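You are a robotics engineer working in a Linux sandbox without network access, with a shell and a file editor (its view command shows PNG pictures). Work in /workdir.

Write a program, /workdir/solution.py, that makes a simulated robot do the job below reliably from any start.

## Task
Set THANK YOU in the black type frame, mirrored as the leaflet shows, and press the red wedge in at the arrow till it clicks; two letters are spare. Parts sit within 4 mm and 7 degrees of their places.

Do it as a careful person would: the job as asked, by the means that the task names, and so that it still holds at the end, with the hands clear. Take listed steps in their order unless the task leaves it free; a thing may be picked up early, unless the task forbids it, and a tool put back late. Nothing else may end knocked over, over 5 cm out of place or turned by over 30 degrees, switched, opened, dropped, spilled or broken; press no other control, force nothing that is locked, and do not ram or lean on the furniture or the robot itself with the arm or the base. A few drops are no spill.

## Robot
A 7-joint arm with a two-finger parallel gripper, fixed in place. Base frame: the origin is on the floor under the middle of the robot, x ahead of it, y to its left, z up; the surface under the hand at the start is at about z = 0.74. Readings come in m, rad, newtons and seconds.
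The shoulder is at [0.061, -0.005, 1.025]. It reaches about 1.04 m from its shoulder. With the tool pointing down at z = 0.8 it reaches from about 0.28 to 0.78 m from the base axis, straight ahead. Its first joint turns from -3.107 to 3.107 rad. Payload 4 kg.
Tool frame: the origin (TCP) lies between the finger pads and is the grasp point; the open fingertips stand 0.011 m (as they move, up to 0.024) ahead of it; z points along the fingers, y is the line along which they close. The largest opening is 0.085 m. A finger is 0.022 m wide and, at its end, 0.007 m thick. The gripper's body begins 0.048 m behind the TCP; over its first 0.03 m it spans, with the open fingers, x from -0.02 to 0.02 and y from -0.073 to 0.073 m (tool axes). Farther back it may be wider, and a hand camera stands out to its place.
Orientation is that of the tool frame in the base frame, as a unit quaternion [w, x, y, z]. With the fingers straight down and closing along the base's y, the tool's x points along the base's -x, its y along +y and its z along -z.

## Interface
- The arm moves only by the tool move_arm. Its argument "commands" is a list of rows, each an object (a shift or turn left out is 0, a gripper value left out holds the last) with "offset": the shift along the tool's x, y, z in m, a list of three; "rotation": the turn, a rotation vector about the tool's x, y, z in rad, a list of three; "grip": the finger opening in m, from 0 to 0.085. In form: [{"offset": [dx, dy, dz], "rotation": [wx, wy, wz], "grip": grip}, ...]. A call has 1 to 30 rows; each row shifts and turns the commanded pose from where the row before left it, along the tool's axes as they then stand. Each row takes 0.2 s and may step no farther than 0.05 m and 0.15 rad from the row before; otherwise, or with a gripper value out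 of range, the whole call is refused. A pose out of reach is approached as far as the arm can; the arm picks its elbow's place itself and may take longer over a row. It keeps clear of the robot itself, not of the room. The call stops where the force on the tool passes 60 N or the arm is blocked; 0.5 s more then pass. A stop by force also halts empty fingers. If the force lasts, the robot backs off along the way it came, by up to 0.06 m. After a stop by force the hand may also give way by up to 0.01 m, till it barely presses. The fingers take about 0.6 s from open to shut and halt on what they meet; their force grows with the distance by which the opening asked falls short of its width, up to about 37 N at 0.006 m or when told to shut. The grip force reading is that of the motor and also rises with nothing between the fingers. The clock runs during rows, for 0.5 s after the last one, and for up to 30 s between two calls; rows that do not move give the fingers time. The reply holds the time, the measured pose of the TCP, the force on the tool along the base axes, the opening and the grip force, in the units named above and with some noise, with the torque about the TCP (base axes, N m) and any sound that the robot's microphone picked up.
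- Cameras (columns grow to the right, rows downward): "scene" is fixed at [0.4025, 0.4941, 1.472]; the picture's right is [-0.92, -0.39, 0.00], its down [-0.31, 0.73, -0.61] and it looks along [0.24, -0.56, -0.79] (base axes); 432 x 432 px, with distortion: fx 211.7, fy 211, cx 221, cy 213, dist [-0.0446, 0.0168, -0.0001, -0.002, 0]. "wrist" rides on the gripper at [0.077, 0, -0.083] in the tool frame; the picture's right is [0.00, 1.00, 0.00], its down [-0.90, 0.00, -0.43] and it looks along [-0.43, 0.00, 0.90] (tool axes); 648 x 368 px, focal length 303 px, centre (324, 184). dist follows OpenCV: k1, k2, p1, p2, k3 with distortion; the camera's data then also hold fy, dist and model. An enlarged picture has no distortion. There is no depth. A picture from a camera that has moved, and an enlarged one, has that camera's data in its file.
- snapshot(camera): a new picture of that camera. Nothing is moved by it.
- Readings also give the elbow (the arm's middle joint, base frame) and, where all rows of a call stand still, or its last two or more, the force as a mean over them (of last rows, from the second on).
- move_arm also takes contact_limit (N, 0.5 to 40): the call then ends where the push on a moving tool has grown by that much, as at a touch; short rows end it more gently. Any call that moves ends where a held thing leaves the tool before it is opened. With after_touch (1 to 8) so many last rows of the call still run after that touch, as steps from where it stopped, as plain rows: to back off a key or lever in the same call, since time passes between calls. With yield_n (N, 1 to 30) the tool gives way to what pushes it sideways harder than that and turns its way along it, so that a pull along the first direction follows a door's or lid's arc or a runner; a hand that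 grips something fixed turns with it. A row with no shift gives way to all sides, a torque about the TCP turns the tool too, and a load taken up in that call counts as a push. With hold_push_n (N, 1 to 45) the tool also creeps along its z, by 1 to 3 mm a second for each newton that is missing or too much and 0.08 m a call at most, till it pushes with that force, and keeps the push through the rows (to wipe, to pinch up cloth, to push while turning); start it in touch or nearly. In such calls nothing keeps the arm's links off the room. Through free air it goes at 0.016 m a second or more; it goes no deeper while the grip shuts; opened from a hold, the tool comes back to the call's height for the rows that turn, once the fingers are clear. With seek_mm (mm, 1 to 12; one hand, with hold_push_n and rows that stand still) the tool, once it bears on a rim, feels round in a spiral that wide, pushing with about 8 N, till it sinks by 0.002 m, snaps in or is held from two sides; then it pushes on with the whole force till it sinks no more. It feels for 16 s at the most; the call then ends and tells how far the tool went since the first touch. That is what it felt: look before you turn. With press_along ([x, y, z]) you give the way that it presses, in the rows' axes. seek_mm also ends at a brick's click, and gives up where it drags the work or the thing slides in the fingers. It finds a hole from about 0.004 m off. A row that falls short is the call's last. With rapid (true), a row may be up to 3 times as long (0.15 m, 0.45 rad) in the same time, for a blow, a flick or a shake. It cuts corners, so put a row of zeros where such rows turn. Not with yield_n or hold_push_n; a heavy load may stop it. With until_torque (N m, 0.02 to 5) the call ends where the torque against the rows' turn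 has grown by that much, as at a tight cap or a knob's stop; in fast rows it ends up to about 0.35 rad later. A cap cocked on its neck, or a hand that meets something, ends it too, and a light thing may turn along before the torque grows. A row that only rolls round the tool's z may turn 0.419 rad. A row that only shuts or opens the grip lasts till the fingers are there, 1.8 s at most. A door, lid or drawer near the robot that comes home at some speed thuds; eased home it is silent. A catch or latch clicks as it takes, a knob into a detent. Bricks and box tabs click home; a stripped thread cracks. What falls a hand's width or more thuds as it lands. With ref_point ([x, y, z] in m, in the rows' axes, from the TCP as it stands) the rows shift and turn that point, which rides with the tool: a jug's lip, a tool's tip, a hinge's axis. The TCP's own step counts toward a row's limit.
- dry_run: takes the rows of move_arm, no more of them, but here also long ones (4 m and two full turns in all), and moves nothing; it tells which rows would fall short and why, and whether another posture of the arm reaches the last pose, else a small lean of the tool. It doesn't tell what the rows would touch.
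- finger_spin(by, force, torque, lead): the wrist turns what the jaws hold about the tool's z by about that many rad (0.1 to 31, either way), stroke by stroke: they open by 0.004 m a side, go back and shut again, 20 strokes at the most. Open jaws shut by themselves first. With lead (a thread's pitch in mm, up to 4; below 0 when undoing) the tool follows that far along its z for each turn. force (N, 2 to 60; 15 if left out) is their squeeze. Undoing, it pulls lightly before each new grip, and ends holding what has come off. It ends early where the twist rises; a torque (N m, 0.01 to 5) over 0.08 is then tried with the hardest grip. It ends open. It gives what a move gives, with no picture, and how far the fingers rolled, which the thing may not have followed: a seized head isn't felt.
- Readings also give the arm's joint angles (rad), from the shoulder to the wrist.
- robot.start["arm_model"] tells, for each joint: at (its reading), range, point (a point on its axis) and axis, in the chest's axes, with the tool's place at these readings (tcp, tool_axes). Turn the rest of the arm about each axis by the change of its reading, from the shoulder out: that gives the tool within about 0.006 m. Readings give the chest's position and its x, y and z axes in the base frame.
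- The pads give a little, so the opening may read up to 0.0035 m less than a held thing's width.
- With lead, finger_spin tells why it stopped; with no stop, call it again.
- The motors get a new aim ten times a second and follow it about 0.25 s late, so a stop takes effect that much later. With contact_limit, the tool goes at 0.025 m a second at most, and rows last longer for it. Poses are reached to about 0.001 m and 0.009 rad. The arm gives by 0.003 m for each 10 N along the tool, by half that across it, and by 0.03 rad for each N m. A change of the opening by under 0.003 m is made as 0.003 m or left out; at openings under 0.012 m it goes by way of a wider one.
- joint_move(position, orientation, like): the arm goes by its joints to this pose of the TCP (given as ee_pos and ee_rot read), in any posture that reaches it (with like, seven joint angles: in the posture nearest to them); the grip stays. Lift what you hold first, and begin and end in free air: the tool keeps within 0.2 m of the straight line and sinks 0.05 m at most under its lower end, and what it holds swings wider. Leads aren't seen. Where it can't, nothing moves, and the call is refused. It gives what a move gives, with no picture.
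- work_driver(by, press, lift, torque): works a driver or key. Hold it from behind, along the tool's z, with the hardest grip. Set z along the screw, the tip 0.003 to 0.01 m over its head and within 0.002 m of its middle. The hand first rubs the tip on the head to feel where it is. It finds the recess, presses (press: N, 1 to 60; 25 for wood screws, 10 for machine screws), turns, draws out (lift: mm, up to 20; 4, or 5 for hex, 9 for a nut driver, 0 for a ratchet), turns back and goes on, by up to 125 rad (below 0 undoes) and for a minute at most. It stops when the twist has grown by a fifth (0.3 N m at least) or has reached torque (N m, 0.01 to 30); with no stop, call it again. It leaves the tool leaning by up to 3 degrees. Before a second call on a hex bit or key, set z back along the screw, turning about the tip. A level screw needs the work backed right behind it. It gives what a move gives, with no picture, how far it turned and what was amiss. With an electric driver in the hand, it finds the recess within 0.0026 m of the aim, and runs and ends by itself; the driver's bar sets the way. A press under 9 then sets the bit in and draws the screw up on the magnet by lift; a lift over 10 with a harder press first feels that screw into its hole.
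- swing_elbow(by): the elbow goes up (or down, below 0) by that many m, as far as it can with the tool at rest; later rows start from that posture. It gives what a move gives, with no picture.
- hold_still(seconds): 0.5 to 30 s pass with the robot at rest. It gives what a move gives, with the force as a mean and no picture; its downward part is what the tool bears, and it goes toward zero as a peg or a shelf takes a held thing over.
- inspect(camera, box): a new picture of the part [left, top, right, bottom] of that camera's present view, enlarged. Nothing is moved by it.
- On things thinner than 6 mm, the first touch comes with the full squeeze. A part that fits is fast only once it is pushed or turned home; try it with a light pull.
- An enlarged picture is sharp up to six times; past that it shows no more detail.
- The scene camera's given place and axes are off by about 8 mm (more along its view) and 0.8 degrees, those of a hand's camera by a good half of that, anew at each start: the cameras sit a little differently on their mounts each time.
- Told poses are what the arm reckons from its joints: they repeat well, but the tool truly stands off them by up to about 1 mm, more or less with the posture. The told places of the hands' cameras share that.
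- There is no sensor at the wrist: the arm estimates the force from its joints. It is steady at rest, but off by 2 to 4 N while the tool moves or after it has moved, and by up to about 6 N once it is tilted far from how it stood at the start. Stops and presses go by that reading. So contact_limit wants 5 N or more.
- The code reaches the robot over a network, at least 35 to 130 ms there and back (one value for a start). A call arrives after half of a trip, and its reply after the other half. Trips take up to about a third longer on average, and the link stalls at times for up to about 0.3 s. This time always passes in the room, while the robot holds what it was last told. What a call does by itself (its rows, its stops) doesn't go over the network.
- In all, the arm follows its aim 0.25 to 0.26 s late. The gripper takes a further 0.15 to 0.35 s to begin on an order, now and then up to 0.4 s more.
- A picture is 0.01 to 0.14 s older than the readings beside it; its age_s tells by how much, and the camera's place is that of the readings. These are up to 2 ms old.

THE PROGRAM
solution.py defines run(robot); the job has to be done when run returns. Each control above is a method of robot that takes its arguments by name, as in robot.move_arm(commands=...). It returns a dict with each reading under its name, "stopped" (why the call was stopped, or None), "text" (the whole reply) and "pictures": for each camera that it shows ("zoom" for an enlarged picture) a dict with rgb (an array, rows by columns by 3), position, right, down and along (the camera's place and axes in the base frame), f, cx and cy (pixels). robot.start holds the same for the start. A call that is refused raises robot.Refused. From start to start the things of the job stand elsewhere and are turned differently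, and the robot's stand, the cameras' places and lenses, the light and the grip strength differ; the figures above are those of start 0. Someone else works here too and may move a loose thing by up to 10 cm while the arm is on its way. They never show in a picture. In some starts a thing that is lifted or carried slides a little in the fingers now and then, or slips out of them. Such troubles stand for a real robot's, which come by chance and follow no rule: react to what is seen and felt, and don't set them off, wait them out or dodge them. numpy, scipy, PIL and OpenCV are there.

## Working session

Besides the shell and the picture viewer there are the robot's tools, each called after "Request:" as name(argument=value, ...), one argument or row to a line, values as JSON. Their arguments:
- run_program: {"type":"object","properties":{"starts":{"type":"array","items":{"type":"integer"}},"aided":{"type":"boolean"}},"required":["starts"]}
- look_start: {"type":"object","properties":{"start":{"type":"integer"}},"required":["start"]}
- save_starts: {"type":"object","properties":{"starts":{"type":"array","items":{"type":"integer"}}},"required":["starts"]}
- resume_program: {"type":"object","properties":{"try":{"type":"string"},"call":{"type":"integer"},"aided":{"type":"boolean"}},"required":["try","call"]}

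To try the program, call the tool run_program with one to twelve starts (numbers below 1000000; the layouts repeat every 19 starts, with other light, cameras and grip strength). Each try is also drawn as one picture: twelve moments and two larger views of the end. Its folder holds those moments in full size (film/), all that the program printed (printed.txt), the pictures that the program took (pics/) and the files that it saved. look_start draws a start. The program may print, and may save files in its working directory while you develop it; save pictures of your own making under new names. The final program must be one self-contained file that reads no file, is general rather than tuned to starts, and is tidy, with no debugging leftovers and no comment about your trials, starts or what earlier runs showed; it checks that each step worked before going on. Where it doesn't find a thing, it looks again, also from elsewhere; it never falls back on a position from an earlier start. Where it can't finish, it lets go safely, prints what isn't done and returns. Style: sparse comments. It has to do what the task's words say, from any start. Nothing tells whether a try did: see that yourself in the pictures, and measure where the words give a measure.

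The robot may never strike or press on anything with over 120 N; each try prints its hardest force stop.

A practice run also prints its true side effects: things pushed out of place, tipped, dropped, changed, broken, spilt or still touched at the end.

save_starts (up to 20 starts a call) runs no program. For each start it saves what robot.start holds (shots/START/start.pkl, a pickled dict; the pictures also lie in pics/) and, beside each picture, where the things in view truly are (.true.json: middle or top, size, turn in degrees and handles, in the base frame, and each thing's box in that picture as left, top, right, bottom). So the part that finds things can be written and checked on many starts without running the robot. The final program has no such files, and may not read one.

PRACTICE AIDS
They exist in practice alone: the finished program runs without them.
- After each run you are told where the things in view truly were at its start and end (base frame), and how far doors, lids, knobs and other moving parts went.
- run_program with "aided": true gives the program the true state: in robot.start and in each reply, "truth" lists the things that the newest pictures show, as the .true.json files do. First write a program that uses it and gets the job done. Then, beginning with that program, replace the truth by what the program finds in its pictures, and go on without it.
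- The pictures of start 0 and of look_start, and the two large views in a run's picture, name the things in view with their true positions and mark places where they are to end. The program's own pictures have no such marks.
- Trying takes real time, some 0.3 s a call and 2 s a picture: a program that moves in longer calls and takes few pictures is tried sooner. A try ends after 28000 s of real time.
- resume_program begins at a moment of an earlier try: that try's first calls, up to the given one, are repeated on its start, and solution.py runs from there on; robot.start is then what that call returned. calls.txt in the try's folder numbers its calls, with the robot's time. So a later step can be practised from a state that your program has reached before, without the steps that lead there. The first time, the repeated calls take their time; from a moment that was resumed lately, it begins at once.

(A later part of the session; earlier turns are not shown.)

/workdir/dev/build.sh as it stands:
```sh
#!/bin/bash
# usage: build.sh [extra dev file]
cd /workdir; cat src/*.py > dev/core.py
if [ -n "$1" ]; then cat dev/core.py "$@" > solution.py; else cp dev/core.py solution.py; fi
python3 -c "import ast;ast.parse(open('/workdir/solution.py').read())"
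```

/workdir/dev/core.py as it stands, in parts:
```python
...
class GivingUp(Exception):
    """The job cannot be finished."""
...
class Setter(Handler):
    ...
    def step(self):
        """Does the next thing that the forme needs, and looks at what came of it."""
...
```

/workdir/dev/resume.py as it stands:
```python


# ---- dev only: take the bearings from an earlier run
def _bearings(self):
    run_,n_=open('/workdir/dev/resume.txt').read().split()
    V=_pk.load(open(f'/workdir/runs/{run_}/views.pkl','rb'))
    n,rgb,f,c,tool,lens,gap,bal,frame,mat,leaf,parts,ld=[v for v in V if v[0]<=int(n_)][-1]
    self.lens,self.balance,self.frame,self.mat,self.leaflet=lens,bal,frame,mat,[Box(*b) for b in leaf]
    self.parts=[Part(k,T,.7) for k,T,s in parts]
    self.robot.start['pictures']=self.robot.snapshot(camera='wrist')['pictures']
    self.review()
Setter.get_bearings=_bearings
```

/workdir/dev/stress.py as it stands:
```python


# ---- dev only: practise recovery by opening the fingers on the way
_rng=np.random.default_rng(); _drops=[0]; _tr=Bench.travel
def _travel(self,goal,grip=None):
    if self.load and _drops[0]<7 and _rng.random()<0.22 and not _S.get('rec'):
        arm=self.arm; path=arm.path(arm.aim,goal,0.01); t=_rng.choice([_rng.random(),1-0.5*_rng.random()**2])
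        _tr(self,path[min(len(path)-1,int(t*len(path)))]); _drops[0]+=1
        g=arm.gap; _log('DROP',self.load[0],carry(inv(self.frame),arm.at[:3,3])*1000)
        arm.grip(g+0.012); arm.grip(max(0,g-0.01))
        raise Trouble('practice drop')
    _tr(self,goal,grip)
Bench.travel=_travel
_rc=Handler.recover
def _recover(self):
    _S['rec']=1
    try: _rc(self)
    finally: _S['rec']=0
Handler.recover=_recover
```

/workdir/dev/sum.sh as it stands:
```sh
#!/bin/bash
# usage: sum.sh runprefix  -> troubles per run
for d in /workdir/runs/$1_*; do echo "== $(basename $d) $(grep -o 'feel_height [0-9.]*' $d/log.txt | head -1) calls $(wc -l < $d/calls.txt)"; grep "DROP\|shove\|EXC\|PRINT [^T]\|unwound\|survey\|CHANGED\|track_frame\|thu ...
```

```bash
cd /workdir; grep -v "  tip" runs/038_start46/log.txt | sed 's/K | N | A | H | T | /R1 /' | cut -c1-170 | head -20; echo "036_start40 508" > dev/resume.txt
```

```text
[9] review R1 ba | he | U | O | Y (3.9s)
[20] examine None [ 0.67 -0.15  0.76] -> block@[ 659.91 -157.65  762.46] top[-1  0  0] yaw8 tilt2 s0.68 nv3 (26.4s)
[30] examine block [ 0.66 -0.16  0.76] -> block@[ 659.46 -157.63  762.12] top[-1  0  0] yaw-114 tilt0 s0.61 nv3 (4.3s)
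[37] take block@[ 659.44 -157.66  762.12] top[-1  0  0] yaw-141 tilt0 s0.61 ang [-82.   0.  -0.] w23 o34 gap23.3 strain0.00 (0.2s)
[39]   load CHANGED [ 1.68  0.03 -1.61] [ -0.  -10.4   0. ]
[42]   !! move_arm stopped in row 7: the force on the tool changed by [] [0.5462, -0.1537, 0.7846] [-1.0, 1.0, 1.0]
[42]   EXC put_down 'block does not get down to the mat') [0. 0. 0.] [-1.0, 1.0, 1.0] 23.3 25.7
[42] PRINT Trying again: block does not get down to the mat
[46]   !! move_arm stopped in row 9: the force on the tool changed by [] [0.5458, -0.1533, 0.7848] [-1.5, 1.0, 1.3]
[49] recover  (0.4s)
[54] review R1 ba | he | U | O | Y (5.9s)
[67] examine block [ 0.54 -0.15  0.77] -> block@[ 540.93 -154.08  762.32] top[-1  0  0] yaw107 tilt3 s0.71 nv3 (4.5s)
[74] take block@[ 540.73 -154.39  761.71] top[-1  0  0] yaw123 tilt3 s0.71 ang [-58. -40.   1.] w30 o41 gap30.0 strain0.32 (0.2s)
[77]   load CHANGED [-0.45  0.38  0.7 ] [ 0.   2.2 -0. ]
[82] put_down block@[ 490.91 -274.26  760.23] top[0 0 1] yaw60 tilt1 s0.00 (0.1s)
[88] review R1 ba | he | U | O | Y (5.7s)
[90] examine block [ 0.49 -0.27  0.76] -> heart@[ 490.45 -274.72  760.12] top[0 0 1] yaw60 tilt0 s0.87 nv1 (0.8s)
[98] take heart@[ 490.37 -274.4   760.12] top[0 0 1] yaw60 tilt0 s0.87 ang [-120.   -0.   -0.] w30 o41 gap30.0 strain0.00 (0.1s)
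[101]   load CHANGED [0.05 0.33 3.16] [ 0.   1.5 -0. ]
[118] review R1 ba | he | U | O | Y | he (4.8s)
```

Request:
resume_program(
  try="036_start40",
  call=508,
  aided=true,
)

```text
start 40: the program ran to its end; ended at 1039 s after 141 calls; force stops 0; side effects: none; picture: runs/039_start40/film.png
truly, at the start (base frame, m): letter t type block middle [0.717, -0.177, 0.762], turned -97.0 degrees; letter h type block middle [0.744, 0.028, 0.762], turned -77.0 degrees; letter a type block middle [0.682, -0.459, 0.762], turned 33.0 degrees; letter n type block middle [0.605, 0.245, 0.762], turned 14.0 degrees; letter k type block middle [0.65, -0.024, 0.762], turned 137.0 degrees; heart type block middle [0.756, -0.331, 0.762], turned -77.0 degrees; letter y type block middle [0.605, 0.08, 0.762], turned -88.0 degrees; letter o type block middle [0.766, -0.441, 0.762], turned -74.0 degrees; letter u type block middle [0.624, 0.196, 0.762], turned -75.0 degrees; heart type block middle [0.729, -0.021, 0.762], turned 158.0 degrees; spacing bar middle [0.497, 0.003, 0.758], turned -108.0 degrees; spacing bar middle [0.559, -0.507, 0.758], turned 77.0 degrees; red locking wedge middle [0.502, -0.208, 0.757], turned -106.0 degrees; letter e type block middle [0.605, -0.35, 0.762], turned -94.0 degrees; black type frame middle [0.615, -0.135, 0.758], turned -90.0 degrees; green project board middle [0.615, -0.135, 0.745], turned -90.0 degrees
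truly, at the end (base frame, m): letter t type block middle [0.652, -0.182, 0.767], turned -90.0 degrees; letter h type block middle [0.652, -0.158, 0.767], turned -90.0 degrees; letter a type block middle [0.652, -0.134, 0.767], turned -90.0 degrees; letter n type block middle [0.652, -0.11, 0.767], turned 90.0 degrees; letter k type block middle [0.652, -0.086, 0.767], turned -90.0 degrees; heart type block middle [0.608, -0.182, 0.767], turned -90.0 degrees; letter y type block middle [0.608, -0.158, 0.767], turned -90.0 degrees; letter o type block middle [0.608, -0.134, 0.767], turned -90.0 degrees; letter u type block middle [0.608, -0.11, 0.767], turned -90.0 degrees; heart type block middle [0.608, -0.086, 0.767], turned -90.0 degrees; spacing bar middle [0.63, -0.135, 0.763], turned -90.0 degrees; spacing bar middle [0.586, -0.134, 0.763], turned 90.0 degrees; red locking wedge middle [0.571, -0.135, 0.766], turned 91.0 degrees; black type frame middle [0.615, -0.135, 0.758], turned -90.0 degrees; green project board middle [0.615, -0.135, 0.745], turned -90.0 degrees; letter v type block middle [0.68, -0.28, 0.762], turned -85.0 degrees
THANK YOU is set and the wedge has clicked in.
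```

```bash
cd /workdir; grep -v "  tip" runs/039_start40/log.txt | sed 's/K | N | A | H | T | /R1 /' | cut -c1-170 | head -16
```

```text
[5] review R1 ba | he | U | O d(-0.8 -3.2 -0.1) a0 s0.73 | Y | he (4.5s)
[13] examine bar [ 0.56 -0.51  0.76] -> bar@[ 559.7  -506.3   757.83] top[0 0 1] yaw-103 tilt0 s0.71 nv3 (2.1s)
[21] take bar@[ 559.67 -506.29  757.83] top[0 0 1] yaw-103 tilt0 s0.71 ang [-103.   -0.    0.] w14 o25 gap13.9 strain0.78 (0.3s)
[35] review K d(-1.3 0.2 0.0) a0 s0.69 | N | A | H | T | ba | he d(-1.3 -0.8 0.1) a0 s0.72 | U | O d(-0.9 -2.4 -0.2) a0 s0.69 | Y | he | ba d(-0.2 -11.1 -0.0) a0 s0.88 (6
[40] close_up bar (0.0s)
[44] review K d(-1.2 0.3 -0.0) a0 s0.69 | N | A | H | T | ba | he | U | O | Y | he | ba (6.0s)
[52] examine wedge [ 0.5  -0.21  0.76] -> wedge@[ 502.23 -207.71  756.82] top[0 1 0] yaw-106 tilt0 s0.81 nv3 (1.8s)
[59] take wedge@[ 502.21 -207.84  756.82] top[0 1 0] yaw-106 tilt0 s0.81 ang [74.  0. -0.] w22 o33 gap22.0 strain0.00 (0.3s)
[68] put_down wedge@[ 491.11 -255.27  756.72] top[0 1 0] yaw90 tilt0 s0.00 (0.1s)
[73] review R1 ba | he | U | O | Y | he | ba (6.0s)
[81] examine wedge [ 0.49 -0.26  0.76] -> wedge@[ 491.06 -256.53  756.82] top[ 0 -1  0] yaw-90 tilt0 s0.81 nv3 (1.9s)
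[90] take wedge@[ 491.02 -256.47  756.83] top[ 0 -1  0] yaw-90 tilt0 s0.81 ang [ -0. -37.   0.] w56 o67 gap56.1 strain0.36 (0.3s)
[97] put_down wedge@[ 515.83 -256.08  761.5 ] top[0 0 1] yaw-30 tilt0 s0.00 (0.1s)
[101] review R1 ba | he | U | O | Y | he | ba (5.5s)
[108] examine wedge [ 0.52 -0.26  0.76] -> wedge@[ 515.97 -256.59  760.82] top[0 0 1] yaw150 tilt0 s0.69 nv3 (2.0s)
[116] take wedge@[ 515.8  -256.35  760.83] top[0 0 1] yaw150 tilt0 s0.69 ang [-30.  -0.  -0.] w14 o25 gap13.9 strain0.00 (0.3s)
```

```bash
cd /workdir; cat > dev/hook.py <<'EOF'


_gb=Setter.get_bearings
def _gb2(self):
    _gb(self); self.setbacks=1; self.step(); raise GivingUp('practice ends')
Setter.get_bearings=_gb2
EOF
dev/build.sh dev/debug.py dev/resume.py dev/hook.py
```

```text
(no output)
```

Request:
resume_program(
  try="036_start40",
  call=508,
  aided=true,
)

```text
start 40: the program ran to its end; ended at 811 s after 18 calls; force stops 0; side effects: none; picture: runs/040_start40/film.png
truly, at the start (base frame, m): letter t type block middle [0.717, -0.177, 0.762], turned -97.0 degrees; letter h type block middle [0.744, 0.028, 0.762], turned -77.0 degrees; letter a type block middle [0.682, -0.459, 0.762], turned 33.0 degrees; letter n type block middle [0.605, 0.245, 0.762], turned 14.0 degrees; letter k type block middle [0.65, -0.024, 0.762], turned 137.0 degrees; heart type block middle [0.756, -0.331, 0.762], turned -77.0 degrees; letter y type block middle [0.605, 0.08, 0.762], turned -88.0 degrees; letter o type block middle [0.766, -0.441, 0.762], turned -74.0 degrees; letter u type block middle [0.624, 0.196, 0.762], turned -75.0 degrees; heart type block middle [0.729, -0.021, 0.762], turned 158.0 degrees; spacing bar middle [0.497, 0.003,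 0.758], turned -108.0 degrees; spacing bar middle [0.559, -0.507, 0.758], turned 77.0 degrees; red locking wedge middle [0.502, -0.208, 0.757], turned -106.0 degrees; letter e type block middle [0.605, -0.35, 0.762], turned -94.0 degrees; black type frame middle [0.615, -0.135, 0.758], turned -90.0 degrees; green project board middle [0.615, -0.135, 0.745], turned -90.0 degrees
truly, at the end (base frame, m): letter t type block middle [0.652, -0.182, 0.767], turned -90.0 degrees; letter h type block middle [0.652, -0.158, 0.767], turned -90.0 degrees; letter a type block middle [0.652, -0.134, 0.767], turned -90.0 degrees; letter n type block middle [0.652, -0.11, 0.767], turned 90.0 degrees; letter k type block middle [0.652, -0.086, 0.767], turned -90.0 degrees; heart type block middle [0.607, -0.182, 0.767], turned -90.0 degrees; letter y type block middle [0.607, -0.158, 0.767], turned -90.0 degrees; letter o type block middle [0.608, -0.134, 0.767], turned -90.0 degrees; letter u type block middle [0.607, -0.11, 0.767], turned -90.0 degrees; heart type block middle [0.607, -0.086, 0.767], turned -90.0 degrees; spacing bar middle [0.63, -0.135, 0.763], turned -90.0 degrees; spacing bar middle [0.559, -0.507, 0.758], turned 77.0 degrees; red locking wedge middle [0.502, -0.208, 0.757], turned -106.0 degrees; black type frame middle [0.615, -0.135, 0.758], turned -90.0 degrees; green project board middle [0.615, -0.135, 0.745], turned -90.0 degrees; letter v type block middle [0.68, -0.28, 0.762], turned -85.0 degrees
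Stopping: practice ends
Not set: bar, wedge
The wedge has not clicked in.
```

```bash
cd /workdir; cat runs/040_start40/log.txt | sed 's/K | N | A | H | T | /R1 /' | cut -c1-170 | head -10; dev/build.sh dev/debug.py dev/stress.py
```

```text
[5] review R1 ba | he | U | O d(-0.9 -3.2 -0.0) a0 s0.74 | Y | he (4.9s)
[10]      tip [  0.37 -40.96  13.18] err [0.37 0.28 0.88] F [ 0.2 -0.2  1.8]
[11]      tip [  0.49 -32.92  13.78] err [ 0.49 -0.37  1.48] F [-0.01 -3.6   2.7 ]
[12] close_up O (0.0s)
[16] review R1 ba | he | U | O | Y | he (4.9s)
[16] PRINT Stopping: practice ends
[18] recover  (0.0s)
[18] PRINT Not set: bar, wedge
[18] PRINT The wedge has not clicked in.
```

Request:
run_program(
  starts=[57,58,60,61,63,66,67,68,70,72,74,78],
  aided=true,
)

```text
start 57: the program ran to its end; ended at 1233 s after 684 calls; force stops 0; side effects: none; picture: runs/041_start57/film.png
truly, at the start (base frame, m): letter t type block middle [0.573, -0.011, 0.762], turned 79.0 degrees; letter h type block middle [0.652, 0.085, 0.762], turned 177.0 degrees; letter a type block middle [0.727, -0.4, 0.762], turned 61.0 degrees; letter n type block middle [0.632, 0.246, 0.762], turned 58.0 degrees; letter k type block middle [0.714, 0.0, 0.762], turned -126.0 degrees; heart type block middle [0.755, -0.301, 0.762], turned 73.0 degrees; letter y type block middle [0.736, -0.174, 0.762], turned 148.0 degrees; letter o type block middle [0.662, -0.379, 0.762], turned 118.0 degrees; letter u type block middle [0.701, 0.105, 0.762], turned 55.0 degrees; heart type block middle [0.754, -0.229, 0.762], turned -108.0 degrees; spacing bar middle [0.439, 0.033, 0.755], turned 55.0 degrees; spacing bar middle [0.42, -0.35, 0.747], turned 111.0 degrees; red locking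 wedge middle [0.44, -0.078, 0.753], turned 131.0 degrees; black type frame middle [0.615, -0.135, 0.758], turned -90.0 degrees; green project board middle [0.615, -0.135, 0.745], turned -90.0 degrees; letter v type block middle [0.68, -0.28, 0.762], turned -85.0 degrees
truly, at the end (base frame, m): letter t type block middle [0.652, -0.182, 0.767], turned -90.0 degrees; letter h type block middle [0.652, -0.158, 0.767], turned 90.0 degrees; letter a type block middle [0.652, -0.134, 0.767], turned -90.0 degrees; letter n type block middle [0.652, -0.11, 0.767], turned 90.0 degrees; letter k type block middle [0.652, -0.086, 0.767], turned -90.0 degrees; heart type block middle [0.608, -0.183, 0.767], turned -90.0 degrees; letter y type block middle [0.608, -0.158, 0.767], turned -90.0 degrees; letter o type block middle [0.608, -0.134, 0.767], turned 90.0 degrees; letter u type block middle [0.608, -0.11, 0.767], turned -90.0 degrees; heart type block middle [0.608, -0.086, 0.767], turned -90.0 degrees; spacing bar middle [0.586, -0.135, 0.763], turned -90.0 degrees; spacing bar middle [0.63, -0.135, 0.763], turned -90.0 degrees; red locking wedge middle [0.571, -0.135, 0.766], turned 90.0 degrees; black type frame middle [0.615, -0.135, 0.758], turned -90.0 degrees; green project board middle [0.615, -0.135, 0.745], turned -90.0 degrees; letter v type block middle [0.68, -0.28, 0.762], turned -85.0 degrees
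THANK YOU is set and the wedge has clicked in.

start 58: the program ran to its end; ended at 1324 s after 693 calls; force stops 0; side effects: none; picture: runs/041_start58/film.png
truly, at the start (base frame, m): letter t type block middle [0.7, -0.126, 0.762], turned -26.0 degrees; letter h type block middle [0.65, 0.219, 0.762], turned 89.0 degrees; letter a type block middle [0.7, -0.204, 0.762], turned -2.0 degrees; letter n type block middle [0.685, 0.422, 0.762], turned 16.0 degrees; letter k type block middle [0.71, 0.185, 0.762], turned 83.0 degrees; heart type block middle [0.713, 0.024, 0.762], turned -2.0 degrees; letter y type block middle [0.57, 0.271, 0.762], turned -92.0 degrees; letter o type block middle [0.689, -0.274, 0.762], turned -133.0 degrees; letter u type block middle [0.652, 0.368, 0.762], turned -75.0 degrees; heart type block middle [0.741, -0.06, 0.762], turned 119.0 degrees; spacing bar middle [0.547, 0.401, 0.758], turned 149.0 degrees; spacing bar middle [0.449, -0.2, 0.757], turned 32.0 degrees; red locking wedge middle [0.537, -0.054, 0.757], turned 8.0 degrees; letter e type block middle [0.605, -0.15, 0.762], turned -94.0 degrees; letter v type block middle [0.68, -0.08, 0.762], turned -85.0 degrees; black type frame middle [0.615, 0.065, 0.758], turned -90.0 degrees
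truly, at the end (base frame, m): letter t type block middle [0.652, 0.018, 0.767], turned -90.0 degrees; letter h type block middle [0.652, 0.042, 0.767], turned 90.0 degrees; letter a type block middle [0.652, 0.066, 0.767], turned -90.0 degrees; letter n type block middle [0.652, 0.09, 0.767], turned -90.0 degrees; letter k type block middle [0.652, 0.114, 0.767], turned -90.0 degrees; heart type block middle [0.608, 0.018, 0.767], turned -90.0 degrees; letter y type block middle [0.608, 0.042, 0.767], turned -90.0 degrees; letter o type block middle [0.608, 0.066, 0.767], turned -90.0 degrees; letter u type block middle [0.608, 0.09, 0.767], turned -90.0 degrees; heart type block middle [0.608, 0.114, 0.767], turned -90.0 degrees; spacing bar middle [0.586, 0.066, 0.763], turned 90.0 degrees; spacing bar middle [0.63, 0.066, 0.763], turned 90.0 degrees; red locking wedge middle [0.571, 0.065, 0.766], turned 90.0 degrees; black type frame middle [0.615, 0.065, 0.758], turned -90.0 degrees; green project board middle [0.615, 0.065, 0.745], turned -90.0 degrees; letter v type block middle [0.68, -0.08, 0.762], turned -85.0 degrees
THANK YOU is set and the wedge has clicked in.

start 60: the program ran to its end; ended at 1066 s after 592 calls; force stops 0; side effects: none; picture: runs/041_start60/film.png
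truly, at the start (base frame, m): letter t type block middle [0.573, -0.356, 0.762], turned -122.0 degrees; letter h type block middle [0.74, -0.151, 0.762], turned 104.0 degrees; letter a type block middle [0.669, -0.542, 0.762], turned 149.0 degrees; letter n type block middle [0.607, 0.13, 0.762], turned -3.0 degrees; letter k type block middle [0.716, -0.099, 0.762], turned -118.0 degrees; heart type block middle [0.744, -0.392, 0.762], turned -91.0 degrees; letter y type block middle [0.709, -0.005, 0.762], turned -35.0 degrees; letter o type block middle [0.568, -0.546, 0.762], turned 91.0 degrees; letter u type block middle [0.69, 0.075, 0.762], turned 37.0 degrees; heart type block middle [0.605, -0.04, 0.762], turned -95.0 degrees; spacing bar middle [0.4, -0.119, 0.748], turned 43.0 degrees; spacing bar middle [0.437, -0.426, 0.754], turned -70.0 degrees; red locking wedge middle [0.485, -0.249, 0.757], turned 113.0 degrees; letter e type block middle [0.605, -0.4, 0.762], turned -94.0 degrees; black type frame middle [0.615, -0.185, 0.758], turned -90.0 degrees; letter v type block middle [0.68, -0.33, 0.762], turned -85.0 degrees
truly, at the end (base frame, m): letter t type block middle [0.652, -0.232, 0.767], turned -90.0 degrees; letter h type block middle [0.652, -0.208, 0.767], turned 90.0 degrees; letter a type block middle [0.652, -0.184, 0.767], turned -90.0 degrees; letter n type block middle [0.652, -0.16, 0.767], turned -90.0 degrees; letter k type block middle [0.652, -0.136, 0.767], turned -90.0 degrees; heart type block middle [0.608, -0.233, 0.767], turned -90.0 degrees; letter y type block middle [0.608, -0.208, 0.767], turned -90.0 degrees; letter o type block middle [0.608, -0.184, 0.767], turned -90.0 degrees; letter u type block middle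 [0.608, -0.16, 0.767], turned -90.0 degrees; heart type block middle [0.608, -0.136, 0.767], turned -90.0 degrees; spacing bar middle [0.586, -0.184, 0.763], turned 90.0 degrees; spacing bar middle [0.63, -0.184, 0.763], turned -90.0 degrees; red locking wedge middle [0.571, -0.185, 0.766], turned 91.0 degrees; black type frame middle [0.615, -0.185, 0.758], turned -90.0 degrees; green project board middle [0.615, -0.185, 0.745], turned -90.0 degrees; letter v type block middle [0.68, -0.33, 0.762], turned -85.0 degrees
THANK YOU is set and the wedge has clicked in.

start 61: the program ran to its end; ended at 1523 s after 735 calls; force stops 0; side effects: none; picture: runs/041_start61/film.png
truly, at the start (base frame, m): letter t type block middle [0.668, -0.202, 0.762], turned 106.0 degrees; letter h type block middle [0.733, 0.009, 0.762], turned -26.0 degrees; letter a type block middle [0.646, -0.367, 0.762], turned -50.0 degrees; letter n type block middle [0.736, 0.357, 0.762], turned 32.0 degrees; letter k type block middle [0.679, 0.121, 0.762], turned 178.0 degrees; heart type block middle [0.752, -0.096, 0.762], turned 21.0 degrees; letter y type block middle [0.647, 0.183, 0.762], turned -116.0 degrees; letter o type block middle [0.594, -0.332, 0.762], turned 27.0 degrees; letter u type block middle [0.642, 0.287, 0.762], turned 152.0 degrees; heart type block middle [0.757, 0.197, 0.762], turned -60.0 degrees; spacing bar middle [0.497, 0.206, 0.758], turned -159.0 degrees; spacing bar middle [0.408, 0.08, 0.748], turned -92.0 degrees; red locking wedge middle [0.536, -0.128, 0.757], turned 130.0 degrees; letter e type block middle [0.605, -0.2, 0.762], turned -94.0 degrees; letter v type block middle [0.68, -0.13, 0.762], turned -85.0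 degrees; black type frame middle [0.615, 0.015, 0.758], turned -90.0 degrees
truly, at the end (base frame, m): letter t type block middle [0.652, -0.032, 0.767], turned -90.0 degrees; letter h type block middle [0.652, -0.008, 0.767], turned -90.0 degrees; letter a type block middle [0.652, 0.016, 0.767], turned -90.0 degrees; letter n type block middle [0.652, 0.04, 0.767], turned 90.0 degrees; letter k type block middle [0.652, 0.064, 0.767], turned -90.0 degrees; heart type block middle [0.608, 0.064, 0.767], turned -90.0 degrees; letter y type block middle [0.608, -0.008, 0.767], turned -90.0 degrees; letter o type block middle [0.608, 0.016, 0.767], turned 90.0 degrees; letter u type block middle [0.608, 0.04, 0.767], turned -90.0 degrees; heart type block middle [0.608, -0.032, 0.767], turned -90.0 degrees; spacing bar middle [0.63, 0.016, 0.763], turned -90.0 degrees; spacing bar middle [0.586, 0.016, 0.763], turned -90.0 degrees; red locking wedge middle [0.571, 0.015, 0.766], turned -90.0 degrees; black type frame middle [0.615, 0.015, 0.758], turned -90.0 degrees; green project board middle [0.615, 0.015, 0.745], turned -90.0 degrees; letter v type block middle [0.68, -0.13, 0.762], turned -85.0 degrees
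THANK YOU is set and the wedge has clicked in.

start 63: the program ran to its end; ended at 1021 s after 589 calls; force stops 0; side effects: none; picture: runs/041_start63/film.png
truly, at the start (base frame, m): letter t type block middle [0.584, -0.204, 0.762], turned 90.0 degrees; letter h type block middle [0.749, -0.068, 0.762], turned 117.0 degrees; letter a type block middle [0.732, -0.411, 0.762], turned -121.0 degrees; letter n type block middle [0.64, 0.28, 0.762], turned -7.0 degrees; letter k type block middle [0.736, -0.141, 0.762], turned -102.0 degrees; heart type block middle [0.741, -0.265, 0.762], turned 96.0 degrees; letter y type block middle [0.753, 0.024, 0.762], turned 150.0 degrees; letter o type block middle [0.598, -0.449, 0.762], turned 43.0 degrees; letter u type block middle [0.767, 0.21, 0.762], turned -158.0 degrees; heart type block middle [0.573, 0.046, 0.762], turned 15.0 degrees; spacing bar middle [0.544, 0.259, 0.758], turned -1.0 degrees; spacing bar middle [0.47, -0.221, 0.758], turned 172.0 degrees; red locking wedge middle [0.481, -0.144, 0.757], turned -19.0 degrees; letter e type block middle [0.605, -0.3, 0.762], turned -94.0 degrees; letter v type block middle [0.68, -0.23, 0.762], turned -85.0 degrees; black type frame middle [0.615, -0.085, 0.758], turned -90.0 degrees
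truly, at the end (base frame, m): letter t type block middle [0.652, -0.132, 0.767], turned -90.0 degrees; letter h type block middle [0.652, -0.108, 0.767], turned 90.0 degrees; letter a type block middle [0.652, -0.084, 0.767], turned -90.0 degrees; letter n type block middle [0.652, -0.06, 0.767], turned -90.0 degrees; letter k type block middle [0.652, -0.036, 0.767], turned -90.0 degrees; heart type block middle [0.608, -0.132, 0.767], turned -90.0 degrees; letter y type block middle [0.608, -0.108, 0.767], turned -90.0 degrees; letter o type block middle [0.608, -0.084, 0.767], turned 90.0 degrees; letter u type block middle [0.608, -0.06, 0.767], turned -90.0 degrees; heart type block middle [0.608, -0.036, 0.767], turned -90.0 degrees; spacing bar middle [0.586, -0.084, 0.763], turned -90.0 degrees; spacing bar middle [0.63, -0.085, 0.763], turned 90.0 degrees; red locking wedge middle [0.571, -0.085, 0.766], turned 90.0 degrees; black type frame middle [0.615, -0.085, 0.758], turned -90.0 degrees; green project board middle [0.615, -0.085, 0.745], turned -90.0 degrees; letter v type block middle [0.68, -0.23, 0.762], turned -85.0 degrees
THANK YOU is set and the wedge has clicked in.

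start 66: the program ran to its end; ended at 1445 s after 807 calls; force stops 0; side effects: none; picture: runs/041_start66/film.png
truly, at the start (base frame, m): letter t type block middle [0.744, -0.217, 0.762], turned 73.0 degrees; letter h type block middle [0.625, 0.038, 0.762], turned 33.0 degrees; letter a type block middle [0.688, -0.314, 0.762], turned -151.0 degrees; letter n type block middle [0.684, 0.293, 0.762], turned -59.0 degrees; letter k type block middle [0.76, -0.007, 0.762], turned 76.0 degrees; heart type block middle [0.763, -0.307, 0.762], turned 173.0 degrees; letter y type block middle [0.745, 0.108, 0.762], turned -105.0 degrees; letter o type block middle [0.747, -0.372, 0.762], turned 91.0 degrees; letter u type block middle [0.745, 0.239, 0.762], turned 71.0 degrees; heart type block middle [0.743, -0.086, 0.762], turned 82.0 degrees; spacing bar middle [0.554, 0.146, 0.758], turned -78.0 degrees; spacing bar middle [0.428, -0.115, 0.754], turned 52.0 degrees; red locking wedge middle [0.506, -0.157, 0.757], turned -64.0 degrees; black type frame middle [0.615, -0.085, 0.758], turned -90.0 degrees; green project board middle [0.615, -0.085, 0.745], turned -90.0 degrees
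truly, at the end (base frame, m): letter t type block middle [0.652, -0.132, 0.767], turned -90.0 degrees; letter h type block middle [0.652, -0.108, 0.767], turned 90.0 degrees; letter a type block middle [0.652, -0.084, 0.767], turned -90.0 degrees; letter n type block middle [0.652, -0.06, 0.767], turned -90.0 degrees; letter k type block middle [0.652, -0.036, 0.767], turned -90.0 degrees; heart type block middle [0.608, -0.133, 0.767], turned -90.0 degrees; letter y type block middle [0.608, -0.108, 0.767], turned -90.0 degrees; letter o type block middle [0.608, -0.084, 0.767], turned -90.0 degrees; letter u type block middle [0.608, -0.06, 0.767], turned -90.0 degrees; heart type block middle [0.608, -0.036, 0.767], turned -90.0 degrees; spacing bar middle [0.63, -0.085, 0.763], turned -90.0 degrees; spacing bar middle [0.586, -0.084, 0.763], turned -90.0 degrees; red locking wedge middle [0.571, -0.085, 0.766], turned 91.0 degrees; black type frame middle [0.615, -0.085, 0.758], turned -90.0 degrees; green project board middle [0.615, -0.085, 0.745], turned -90.0 degrees; letter v type block middle [0.68, -0.23, 0.762], turned -85.0 degrees
THANK YOU is set and the wedge has clicked in.

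start 67: the program ran to its end; ended at 1301 s after 696 calls; force stops 0; side effects: none; picture: runs/041_start67/film.png
truly, at the start (base frame, m): letter t type block middle [0.605, -0.28, 0.762], turned -86.0 degrees; letter h type block middle [0.745, 0.054, 0.762], turned 179.0 degrees; letter a type block middle [0.711, -0.435, 0.762], turned -13.0 degrees; letter n type block middle [0.605, 0.209, 0.762], turned 96.0 degrees; letter k type block middle [0.748, -0.173, 0.762], turned -77.0 degrees; heart type block middle [0.734, -0.097, 0.762], turned 22.0 degrees; letter y type block middle [0.674, 0.073, 0.762], turned 112.0 degrees; letter o type block middle [0.709, -0.507, 0.762], turned -116.0 degrees; letter u type block middle [0.731, 0.115, 0.762], turned 4.0 degrees; heart type block middle [0.74, -0.007, 0.762], turned -18.0 degrees; spacing bar middle [0.502, 0.156, 0.758], turned -107.0 degrees; spacing bar middle [0.475, -0.37, 0.758], turned -65.0 degrees; red locking wedge middle [0.444, -0.053, 0.747], turned -90.0 degrees; letter e type block middle [0.605, -0.35, 0.762], turned -94.0 degrees
truly, at the end (base frame, m): letter t type block middle [0.652, -0.182, 0.767], turned -90.0 degrees; letter h type block middle [0.652, -0.158, 0.767], turned 90.0 degrees; letter a type block middle [0.652, -0.134, 0.767], turned -90.0 degrees; letter n type block middle [0.652, -0.11, 0.767], turned 90.0 degrees; letter k type block middle [0.652, -0.086, 0.767], turned -90.0 degrees; heart type block middle [0.608, -0.182, 0.767], turned -90.0 degrees; letter y type block middle [0.608, -0.158, 0.767], turned -90.0 degrees; letter o type block middle [0.608, -0.134, 0.767], turned 90.0 degrees; letter u type block middle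 [0.608, -0.11, 0.767], turned -90.0 degrees; heart type block middle [0.608, -0.086, 0.767], turned -90.0 degrees; spacing bar middle [0.586, -0.134, 0.763], turned -90.0 degrees; spacing bar middle [0.63, -0.134, 0.763], turned -90.0 degrees; red locking wedge middle [0.571, -0.134, 0.766], turned -91.0 degrees; black type frame middle [0.616, -0.134, 0.758], turned -90.0 degrees; green project board middle [0.615, -0.135, 0.745], turned -90.0 degrees; letter v type block middle [0.68, -0.28, 0.762], turned -85.0 degrees
THANK YOU is set and the wedge has clicked in.

start 68: the program ran to its end; ended at 1388 s after 742 calls; force stops 0; side effects: none; picture: runs/041_start68/film.png
truly, at the start (base frame, m): letter t type block middle [0.603, -0.213, 0.762], turned 56.0 degrees; letter h type block middle [0.729, 0.023, 0.762], turned -80.0 degrees; letter a type block middle [0.763, -0.341, 0.762], turned -104.0 degrees; letter n type block middle [0.631, 0.24, 0.762], turned 48.0 degrees; letter k type block middle [0.727, -0.222, 0.762], turned -104.0 degrees; heart type block middle [0.745, -0.28, 0.762], turned -87.0 degrees; letter y type block middle [0.569, 0.03, 0.762], turned 119.0 degrees; letter o type block middle [0.729, -0.404, 0.762], turned -12.0 degrees; letter u type block middle [0.577, 0.272, 0.762], turned 179.0 degrees; heart type block middle [0.719, -0.034, 0.762], turned -33.0 degrees; spacing bar middle [0.543, 0.273, 0.758], turned 92.0 degrees; spacing bar middle [0.544, -0.351, 0.758], turned -99.0 degrees; red locking wedge middle [0.401, -0.039, 0.747], turned 77.0 degrees; black type frame middle [0.615, -0.085, 0.758], turned -90.0 degrees; green project board middle [0.615, -0.085, 0.745], turned -90.0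 degrees; letter v type block middle [0.68, -0.23, 0.762], turned -85.0 degrees
truly, at the end (base frame, m): letter t type block middle [0.652, -0.132, 0.767], turned -90.0 degrees; letter h type block middle [0.652, -0.108, 0.767], turned -90.0 degrees; letter a type block middle [0.652, -0.084, 0.767], turned -90.0 degrees; letter n type block middle [0.652, -0.06, 0.767], turned 90.0 degrees; letter k type block middle [0.652, -0.036, 0.767], turned -90.0 degrees; heart type block middle [0.608, -0.036, 0.767], turned -90.0 degrees; letter y type block middle [0.608, -0.108, 0.767], turned -90.0 degrees; letter o type block middle [0.608, -0.084, 0.767], turned -90.0 degrees; letter u type block middle [0.608, -0.06, 0.767], turned -90.0 degrees; heart type block middle [0.608, -0.132, 0.767], turned -90.0 degrees; spacing bar middle [0.586, -0.084, 0.763], turned 90.0 degrees; spacing bar middle [0.63, -0.084, 0.763], turned -90.0 degrees; red locking wedge middle [0.571, -0.085, 0.766], turned -90.0 degrees; black type frame middle [0.615, -0.085, 0.758], turned -90.0 degrees; green project board middle [0.615, -0.085, 0.745], turned -90.0 degrees; letter v type block middle [0.68, -0.23, 0.762], turned -85.0 degrees
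THANK YOU is set and the wedge has clicked in.

start 70: the program ran to its end; ended at 1108 s after 636 calls; force stops 0; side effects: none; picture: runs/041_start70/film.png
truly, at the start (base frame, m): letter t type block middle [0.731, -0.275, 0.762], turned 52.0 degrees; letter h type block middle [0.728, -0.156, 0.762], turned -80.0 degrees; letter a type block middle [0.752, -0.538, 0.762], turned 126.0 degrees; letter n type block middle [0.637, 0.126, 0.762], turned 91.0 degrees; letter k type block middle [0.605, -0.062, 0.762], turned -45.0 degrees; heart type block middle [0.73, -0.334, 0.762], turned -94.0 degrees; letter y type block middle [0.605, 0.03, 0.762], turned -88.0 degrees; letter o type block middle [0.746, -0.475, 0.762], turned 86.0 degrees; letter u type block middle [0.568, 0.168, 0.762], turned -72.0 degrees; heart type block middle [0.737, 0.027, 0.762], turned -102.0 degrees; spacing bar middle [0.543, -0.018, 0.758], turned 86.0 degrees; spacing bar middle [0.55, -0.512, 0.758], turned 124.0 degrees; red locking wedge middle [0.462, -0.192, 0.757], turned 95.0 degrees; black type frame middle [0.615, -0.185, 0.758], turned -90.0 degrees; green project board middle [0.615, -0.185, 0.745], turned -90.0 degrees; letter v type block middle [0.68, -0.33, 0.762], turned -85.0 degrees
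truly, at the end (base frame, m): letter t type block middle [0.652, -0.233, 0.767], turned -90.0 degrees; letter h type block middle [0.652, -0.208, 0.767], turned -90.0 degrees; letter a type block middle [0.652, -0.184, 0.767], turned -90.0 degrees; letter n type block middle [0.652, -0.16, 0.767], turned 90.0 degrees; letter k type block middle [0.652, -0.136, 0.767], turned -90.0 degrees; heart type block middle [0.608, -0.232, 0.767], turned -90.0 degrees; letter y type block middle [0.608, -0.208, 0.767], turned -90.0 degrees; letter o type block middle [0.608, -0.184, 0.767], turned -90.0 degrees; letter u type block middle [0.608, -0.16, 0.767], turned -90.0 degrees; heart type block middle [0.608, -0.136, 0.767], turned -90.0 degrees; spacing bar middle [0.63, -0.184, 0.763], turned 90.0 degrees; spacing bar middle [0.586, -0.185, 0.763], turned 90.0 degrees; red locking wedge middle [0.571, -0.185, 0.766], turned 90.0 degrees; black type frame middle [0.615, -0.185, 0.758], turned -90.0 degrees; green project board middle [0.615, -0.185, 0.745], turned -90.0 degrees; letter v type block middle [0.68, -0.33, 0.762], turned -85.0 degrees
THANK YOU is set and the wedge has clicked in.

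start 72: the program ran to its end; ended at 1928 s after 975 calls; force stops 0; side effects: none; picture: runs/041_start72/film.png
truly, at the start (base frame, m): letter t type block middle [0.739, -0.277, 0.762], turned 69.0 degrees; letter h type block middle [0.75, -0.115, 0.762], turned -159.0 degrees; letter a type block middle [0.667, -0.453, 0.762], turned 174.0 degrees; letter n type block middle [0.603, 0.223, 0.762], turned -121.0 degrees; letter k type block middle [0.729, 0.073, 0.762], turned -116.0 degrees; heart type block middle [0.68, -0.35, 0.762], turned -83.0 degrees; letter y type block middle [0.75, 0.001, 0.762], turned 108.0 degrees; letter o type block middle [0.751, -0.462, 0.762], turned -171.0 degrees; letter u type block middle [0.726, 0.184, 0.762], turned 151.0 degrees; heart type block middle [0.687, -0.016, 0.762], turned 176.0 degrees; spacing bar middle [0.467, 0.055, 0.758], turned 12.0 degrees; spacing bar middle [0.441, -0.334, 0.755], turned 124.0 degrees; red locking wedge middle [0.534, -0.276, 0.757], turned 179.0 degrees; black type frame middle [0.615, -0.135, 0.758], turned -90.0 degrees; green project board middle [0.615, -0.135, 0.745], turned -90.0 degrees; type setting leaflet middle [0.892, -0.111, 0.873], turned -91.0 degrees
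truly, at the end (base frame, m): letter t type block middle [0.652, -0.182, 0.767], turned -90.0 degrees; letter h type block middle [0.652, -0.158, 0.767], turned 90.0 degrees; letter a type block middle [0.652, -0.134, 0.767], turned -90.0 degrees; letter n type block middle [0.652, -0.11, 0.767], turned -90.0 degrees; letter k type block middle [0.652, -0.086, 0.767], turned -90.0 degrees; heart type block middle [0.608, -0.182, 0.767], turned -90.0 degrees; letter y type block middle [0.608, -0.158, 0.767], turned -90.0 degrees; letter o type block middle [0.608, -0.134, 0.767], turned -90.0 degrees; letter u type block middle [0.608, -0.11, 0.767], turned -90.0 degrees; heart type block middle [0.608, -0.086, 0.767], turned -90.0 degrees; spacing bar middle [0.586, -0.134, 0.763], turned 90.0 degrees; spacing bar middle [0.63, -0.134, 0.763], turned 90.0 degrees; red locking wedge middle [0.571, -0.135, 0.766], turned 90.0 degrees; black type frame middle [0.615, -0.135, 0.758], turned -90.0 degrees; green project board middle [0.615, -0.135, 0.745], turned -90.0 degrees; letter v type block middle [0.68, -0.28, 0.762], turned -85.0 degrees
THANK YOU is set and the wedge has clicked in.

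start 74: the program ran to its end; ended at 1687 s after 835 calls; force stops 0; side effects: none; picture: runs/041_start74/film.png
truly, at the start (base frame, m): letter t type block middle [0.725, -0.211, 0.762], turned 3.0 degrees; letter h type block middle [0.758, -0.054, 0.762], turned 179.0 degrees; letter a type block middle [0.72, -0.337, 0.762], turned 4.0 degrees; letter n type block middle [0.802, 0.267, 0.755], turned 80.0 degrees; letter k type block middle [0.761, 0.153, 0.762], turned 159.0 degrees; heart type block middle [0.754, -0.099, 0.762], turned -14.0 degrees; letter y type block middle [0.732, 0.094, 0.762], turned -123.0 degrees; letter o type block middle [0.662, -0.264, 0.762], turned 140.0 degrees; letter u type block middle [0.674, 0.292, 0.762], turned 65.0 degrees; heart type block middle [0.6, 0.09, 0.762], turned 148.0 degrees; spacing bar middle [0.476, 0.07, 0.758], turned 51.0 degrees; spacing bar middle [0.468, -0.213, 0.758], turned -147.0 degrees; red locking wedge middle [0.466, -0.079, 0.757], turned 51.0 degrees; black type frame middle [0.615, -0.035, 0.758], turned -90.0 degrees; green project board middle [0.615, -0.035, 0.745], turned -90.0 degrees
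truly, at the end (base frame, m): letter t type block middle [0.652, -0.082, 0.767], turned -90.0 degrees; letter h type block middle [0.652, -0.058, 0.767], turned 90.0 degrees; letter a type block middle [0.652, -0.034, 0.767], turned -90.0 degrees; letter n type block middle [0.652, -0.01, 0.767], turned -90.0 degrees; letter k type block middle [0.652, 0.014, 0.767], turned -90.0 degrees; heart type block middle [0.608, -0.083, 0.767], turned -90.0 degrees; letter y type block middle [0.608, -0.058, 0.767], turned -90.0 degrees; letter o type block middle [0.608, -0.034, 0.767], turned 90.0 degrees; letter u type block middle [0.608, -0.01, 0.767], turned -90.0 degrees; heart type block middle [0.608, 0.014, 0.767], turned -90.0 degrees; spacing bar middle [0.586, -0.035, 0.763], turned 90.0 degrees; spacing bar middle [0.63, -0.035, 0.763], turned -90.0 degrees; red locking wedge middle [0.571, -0.035, 0.766], turned -90.0 degrees; black type frame middle [0.615, -0.035, 0.758], turned -90.0 degrees; green project board middle [0.615, -0.035, 0.745], turned -90.0 degrees; letter v type block middle [0.68, -0.18, 0.762], turned -85.0 degrees
THANK YOU is set and the wedge has clicked in.

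start 78: the program ran to its end; ended at 1926 s after 952 calls; force stops 0; side effects: none; picture: runs/041_start78/film.png
truly, at the start (base frame, m): letter t type block middle [0.717, -0.177, 0.762], turned -97.0 degrees; letter h type block middle [0.744, 0.028, 0.762], turned -77.0 degrees; letter a type block middle [0.682, -0.459, 0.762], turned 33.0 degrees; letter n type block middle [0.605, 0.245, 0.762], turned 14.0 degrees; letter k type block middle [0.65, -0.024, 0.762], turned 137.0 degrees; heart type block middle [0.756, -0.331, 0.762], turned -77.0 degrees; letter y type block middle [0.605, 0.08, 0.762], turned -88.0 degrees; letter o type block middle [0.766, -0.441, 0.762], turned -74.0 degrees; letter u type block middle [0.624, 0.196, 0.762], turned -75.0 degrees; heart type block middle [0.729, -0.021, 0.762], turned 158.0 degrees; spacing bar middle [0.497, 0.003, 0.758], turned -108.0 degrees; spacing bar middle [0.559, -0.507, 0.758], turned 77.0 degrees; red locking wedge middle [0.502, -0.208, 0.757], turned -106.0 degrees; black type frame middle [0.615, -0.135, 0.758], turned -90.0 degrees; green project board middle [0.615, -0.135, 0.745], turned -90.0 degrees; letter v type block middle [0.68, -0.28, 0.762], turned -85.0 degrees
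truly, at the end (base frame, m): letter t type block middle [0.652, -0.182, 0.767], turned -90.0 degrees; letter h type block middle [0.652, -0.158, 0.767], turned 90.0 degrees; letter a type block middle [0.652, -0.134, 0.767], turned -90.0 degrees; letter n type block middle [0.652, -0.11, 0.767], turned 90.0 degrees; letter k type block middle [0.652, -0.086, 0.767], turned -90.0 degrees; heart type block middle [0.608, -0.086, 0.767], turned -90.0 degrees; letter y type block middle [0.608, -0.158, 0.767], turned -90.0 degrees; letter o type block middle [0.608, -0.134, 0.767], turned 90.0 degrees; letter u type block middle [0.608, -0.11, 0.767], turned -90.0 degrees; heart type block middle [0.608, -0.182, 0.767], turned -90.0 degrees; spacing bar middle [0.63, -0.135, 0.763], turned -90.0 degrees; spacing bar middle [0.586, -0.134, 0.763], turned 90.0 degrees; red locking wedge middle [0.571, -0.135, 0.766], turned 90.0 degrees; black type frame middle [0.615, -0.135, 0.758], turned -90.0 degrees; green project board middle [0.615, -0.135, 0.745], turned -90.0 degrees; letter v type block middle [0.68, -0.28, 0.762], turned -85.0 degrees
THANK YOU is set and the wedge has clicked in.
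```

```bash
cd /workdir; dev/sum.sh 041 120 60 | grep -v "CHANGED\|track_frame moved [12]\.\|practice drop\|DROP" | cut -c1-120
```

```text
== 041_start57 feel_height 755.12 calls 684
[3]   short by [0. 0.] q [ 3.06 -1.02  2.39  0.73  0.79  1.96 -2.77] goal [0.61 0.02 0.96] [-138.   26.    0.] at [-138.
[5]   unwound [ 0.05  0.37  0.01  1.47  0.    1.31 -0.  ] [0.51 0.02 1.02]
[543]   EXC put_down 'bar does not get down to the mat') [0. 0. 0.] [-0.7, 3.1, 5.5] 0.0 20.9
[638]   EXC take 'stopped in row 3: the held thing left the tool') [0. 0. 0.] [-1.4, 0.9, -0.8] 4.8 0.0
== 041_start58 feel_height 755.72 calls 693
[262]   EXC put_down 'no free way') [-0.88  0.75 -0.37] [-0.2, 1.3, -0.2] 30.0 28.9
[498]   EXC put_down 'heart does not get down to the mat') [0. 0. 0.] [1.4, 1.1, 0.2] 30.0 30.2
== 041_start60 feel_height 754.82 calls 592
== 041_start61 feel_height 755.22 calls 735
[62]   EXC take 'N is no longer where it was') [-1.36  0.01  0.27] [-0.3, 1.2, -0.8] 41.8 0.1
[483] slide shove bar@[500.97  84.48 770.06] top[0 1 0] yaw133 tilt16 s0.77 shift [-34.39  36.29  -0.  ] top False (0.1s
== 041_start63 feel_height 754.72 calls 589
[35]   EXC take 'K is no longer where it was') [ 0.3  -0.22 -0.14] [-0.6, -0.2, -2.6] 40.8 0.0
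== 041_start66 feel_height 754.92 calls 807
[733]   EXC take 'wedge is no longer where it was') [-0.11  0.06  0.77] [1.2, 1.4, 0.8] 67.3 0.1
== 041_start67 feel_height 755.12 calls 696
[567]   EXC take 'the fingers missed wedge') [-3.21 -0.15  1.79] [-6.7, -2.0, 5.9] 13.1 19.4
== 041_start68 feel_height 755.22 calls 742
== 041_start70 feel_height 755.02 calls 636
== 041_start72 feel_height 755.02 calls 975
[134]   EXC take 'the fingers do not get down round A') [0.81 0.4  1.95] [-1.1, -1.2, -0.1] 41.3 0.1
[481] slide shove block@[ 752.56 -234.77  765.02] top[ 0 -1  0] yaw93 tilt0 s0.65 shift [  2.84 -49.92  -0.  ] top False
[562]   EXC fill 'bar has slipped out') [-0.35 -1.35 -0.64] [-0.3, -0.7, -2.9] 3.8 0.0
[647]   EXC fill 'stopped in row 18: the held thing left the tool') [0. 0. 0.] [1.6, 0.4, -2.1] 20.5 0.1
[692]   !! move_arm stopped in row 26: the held thing left the tool; t ['heard: thud'] [0.5018, -0.3261, 0.9079] [0.9, 1
[692]   EXC put_down 'stopped in row 26: the held thing left the tool') [0. 0. 0.] [0.9, 1.5, -1.0] 19.5 0.1
[737]   EXC put_down 'block does not get down to the mat') [0. 0. 0.] [0.9, -1.7, 3.9] 30.1 28.5
== 041_start74 feel_height 755.22 calls 835
[119]   EXC survey "stopped in row 6: the arm was blocked (arm near the [0. 0. 0.] [-0.5, -0.8, -1.2] 85.1 0.0
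[146] survey U0.83 bar0.60 wedge0.76 heart0.89 V0.79 Y0.85 heart0.87 H0.85 bar0.46 E0.86 O0.86 A0.81 T0.82 K0.79 suspect
[216]   EXC put_down 'no free way') [-0.15 -0.24 -0.25] [-0.2, -0.8, 0.5] 23.9 35.9
[275]   EXC take 'stopped in row 3: the held thing left the tool') [0. 0. 0.] [-0.6, -0.5, -0.9] 19.9 0.0
== 041_start78 feel_height 754.32 calls 952
[169]   EXC put_down 'block does not get down to the mat') [0. 0. 0.] [-0.8, -0.3, -0.5] 30.0 33.7
```

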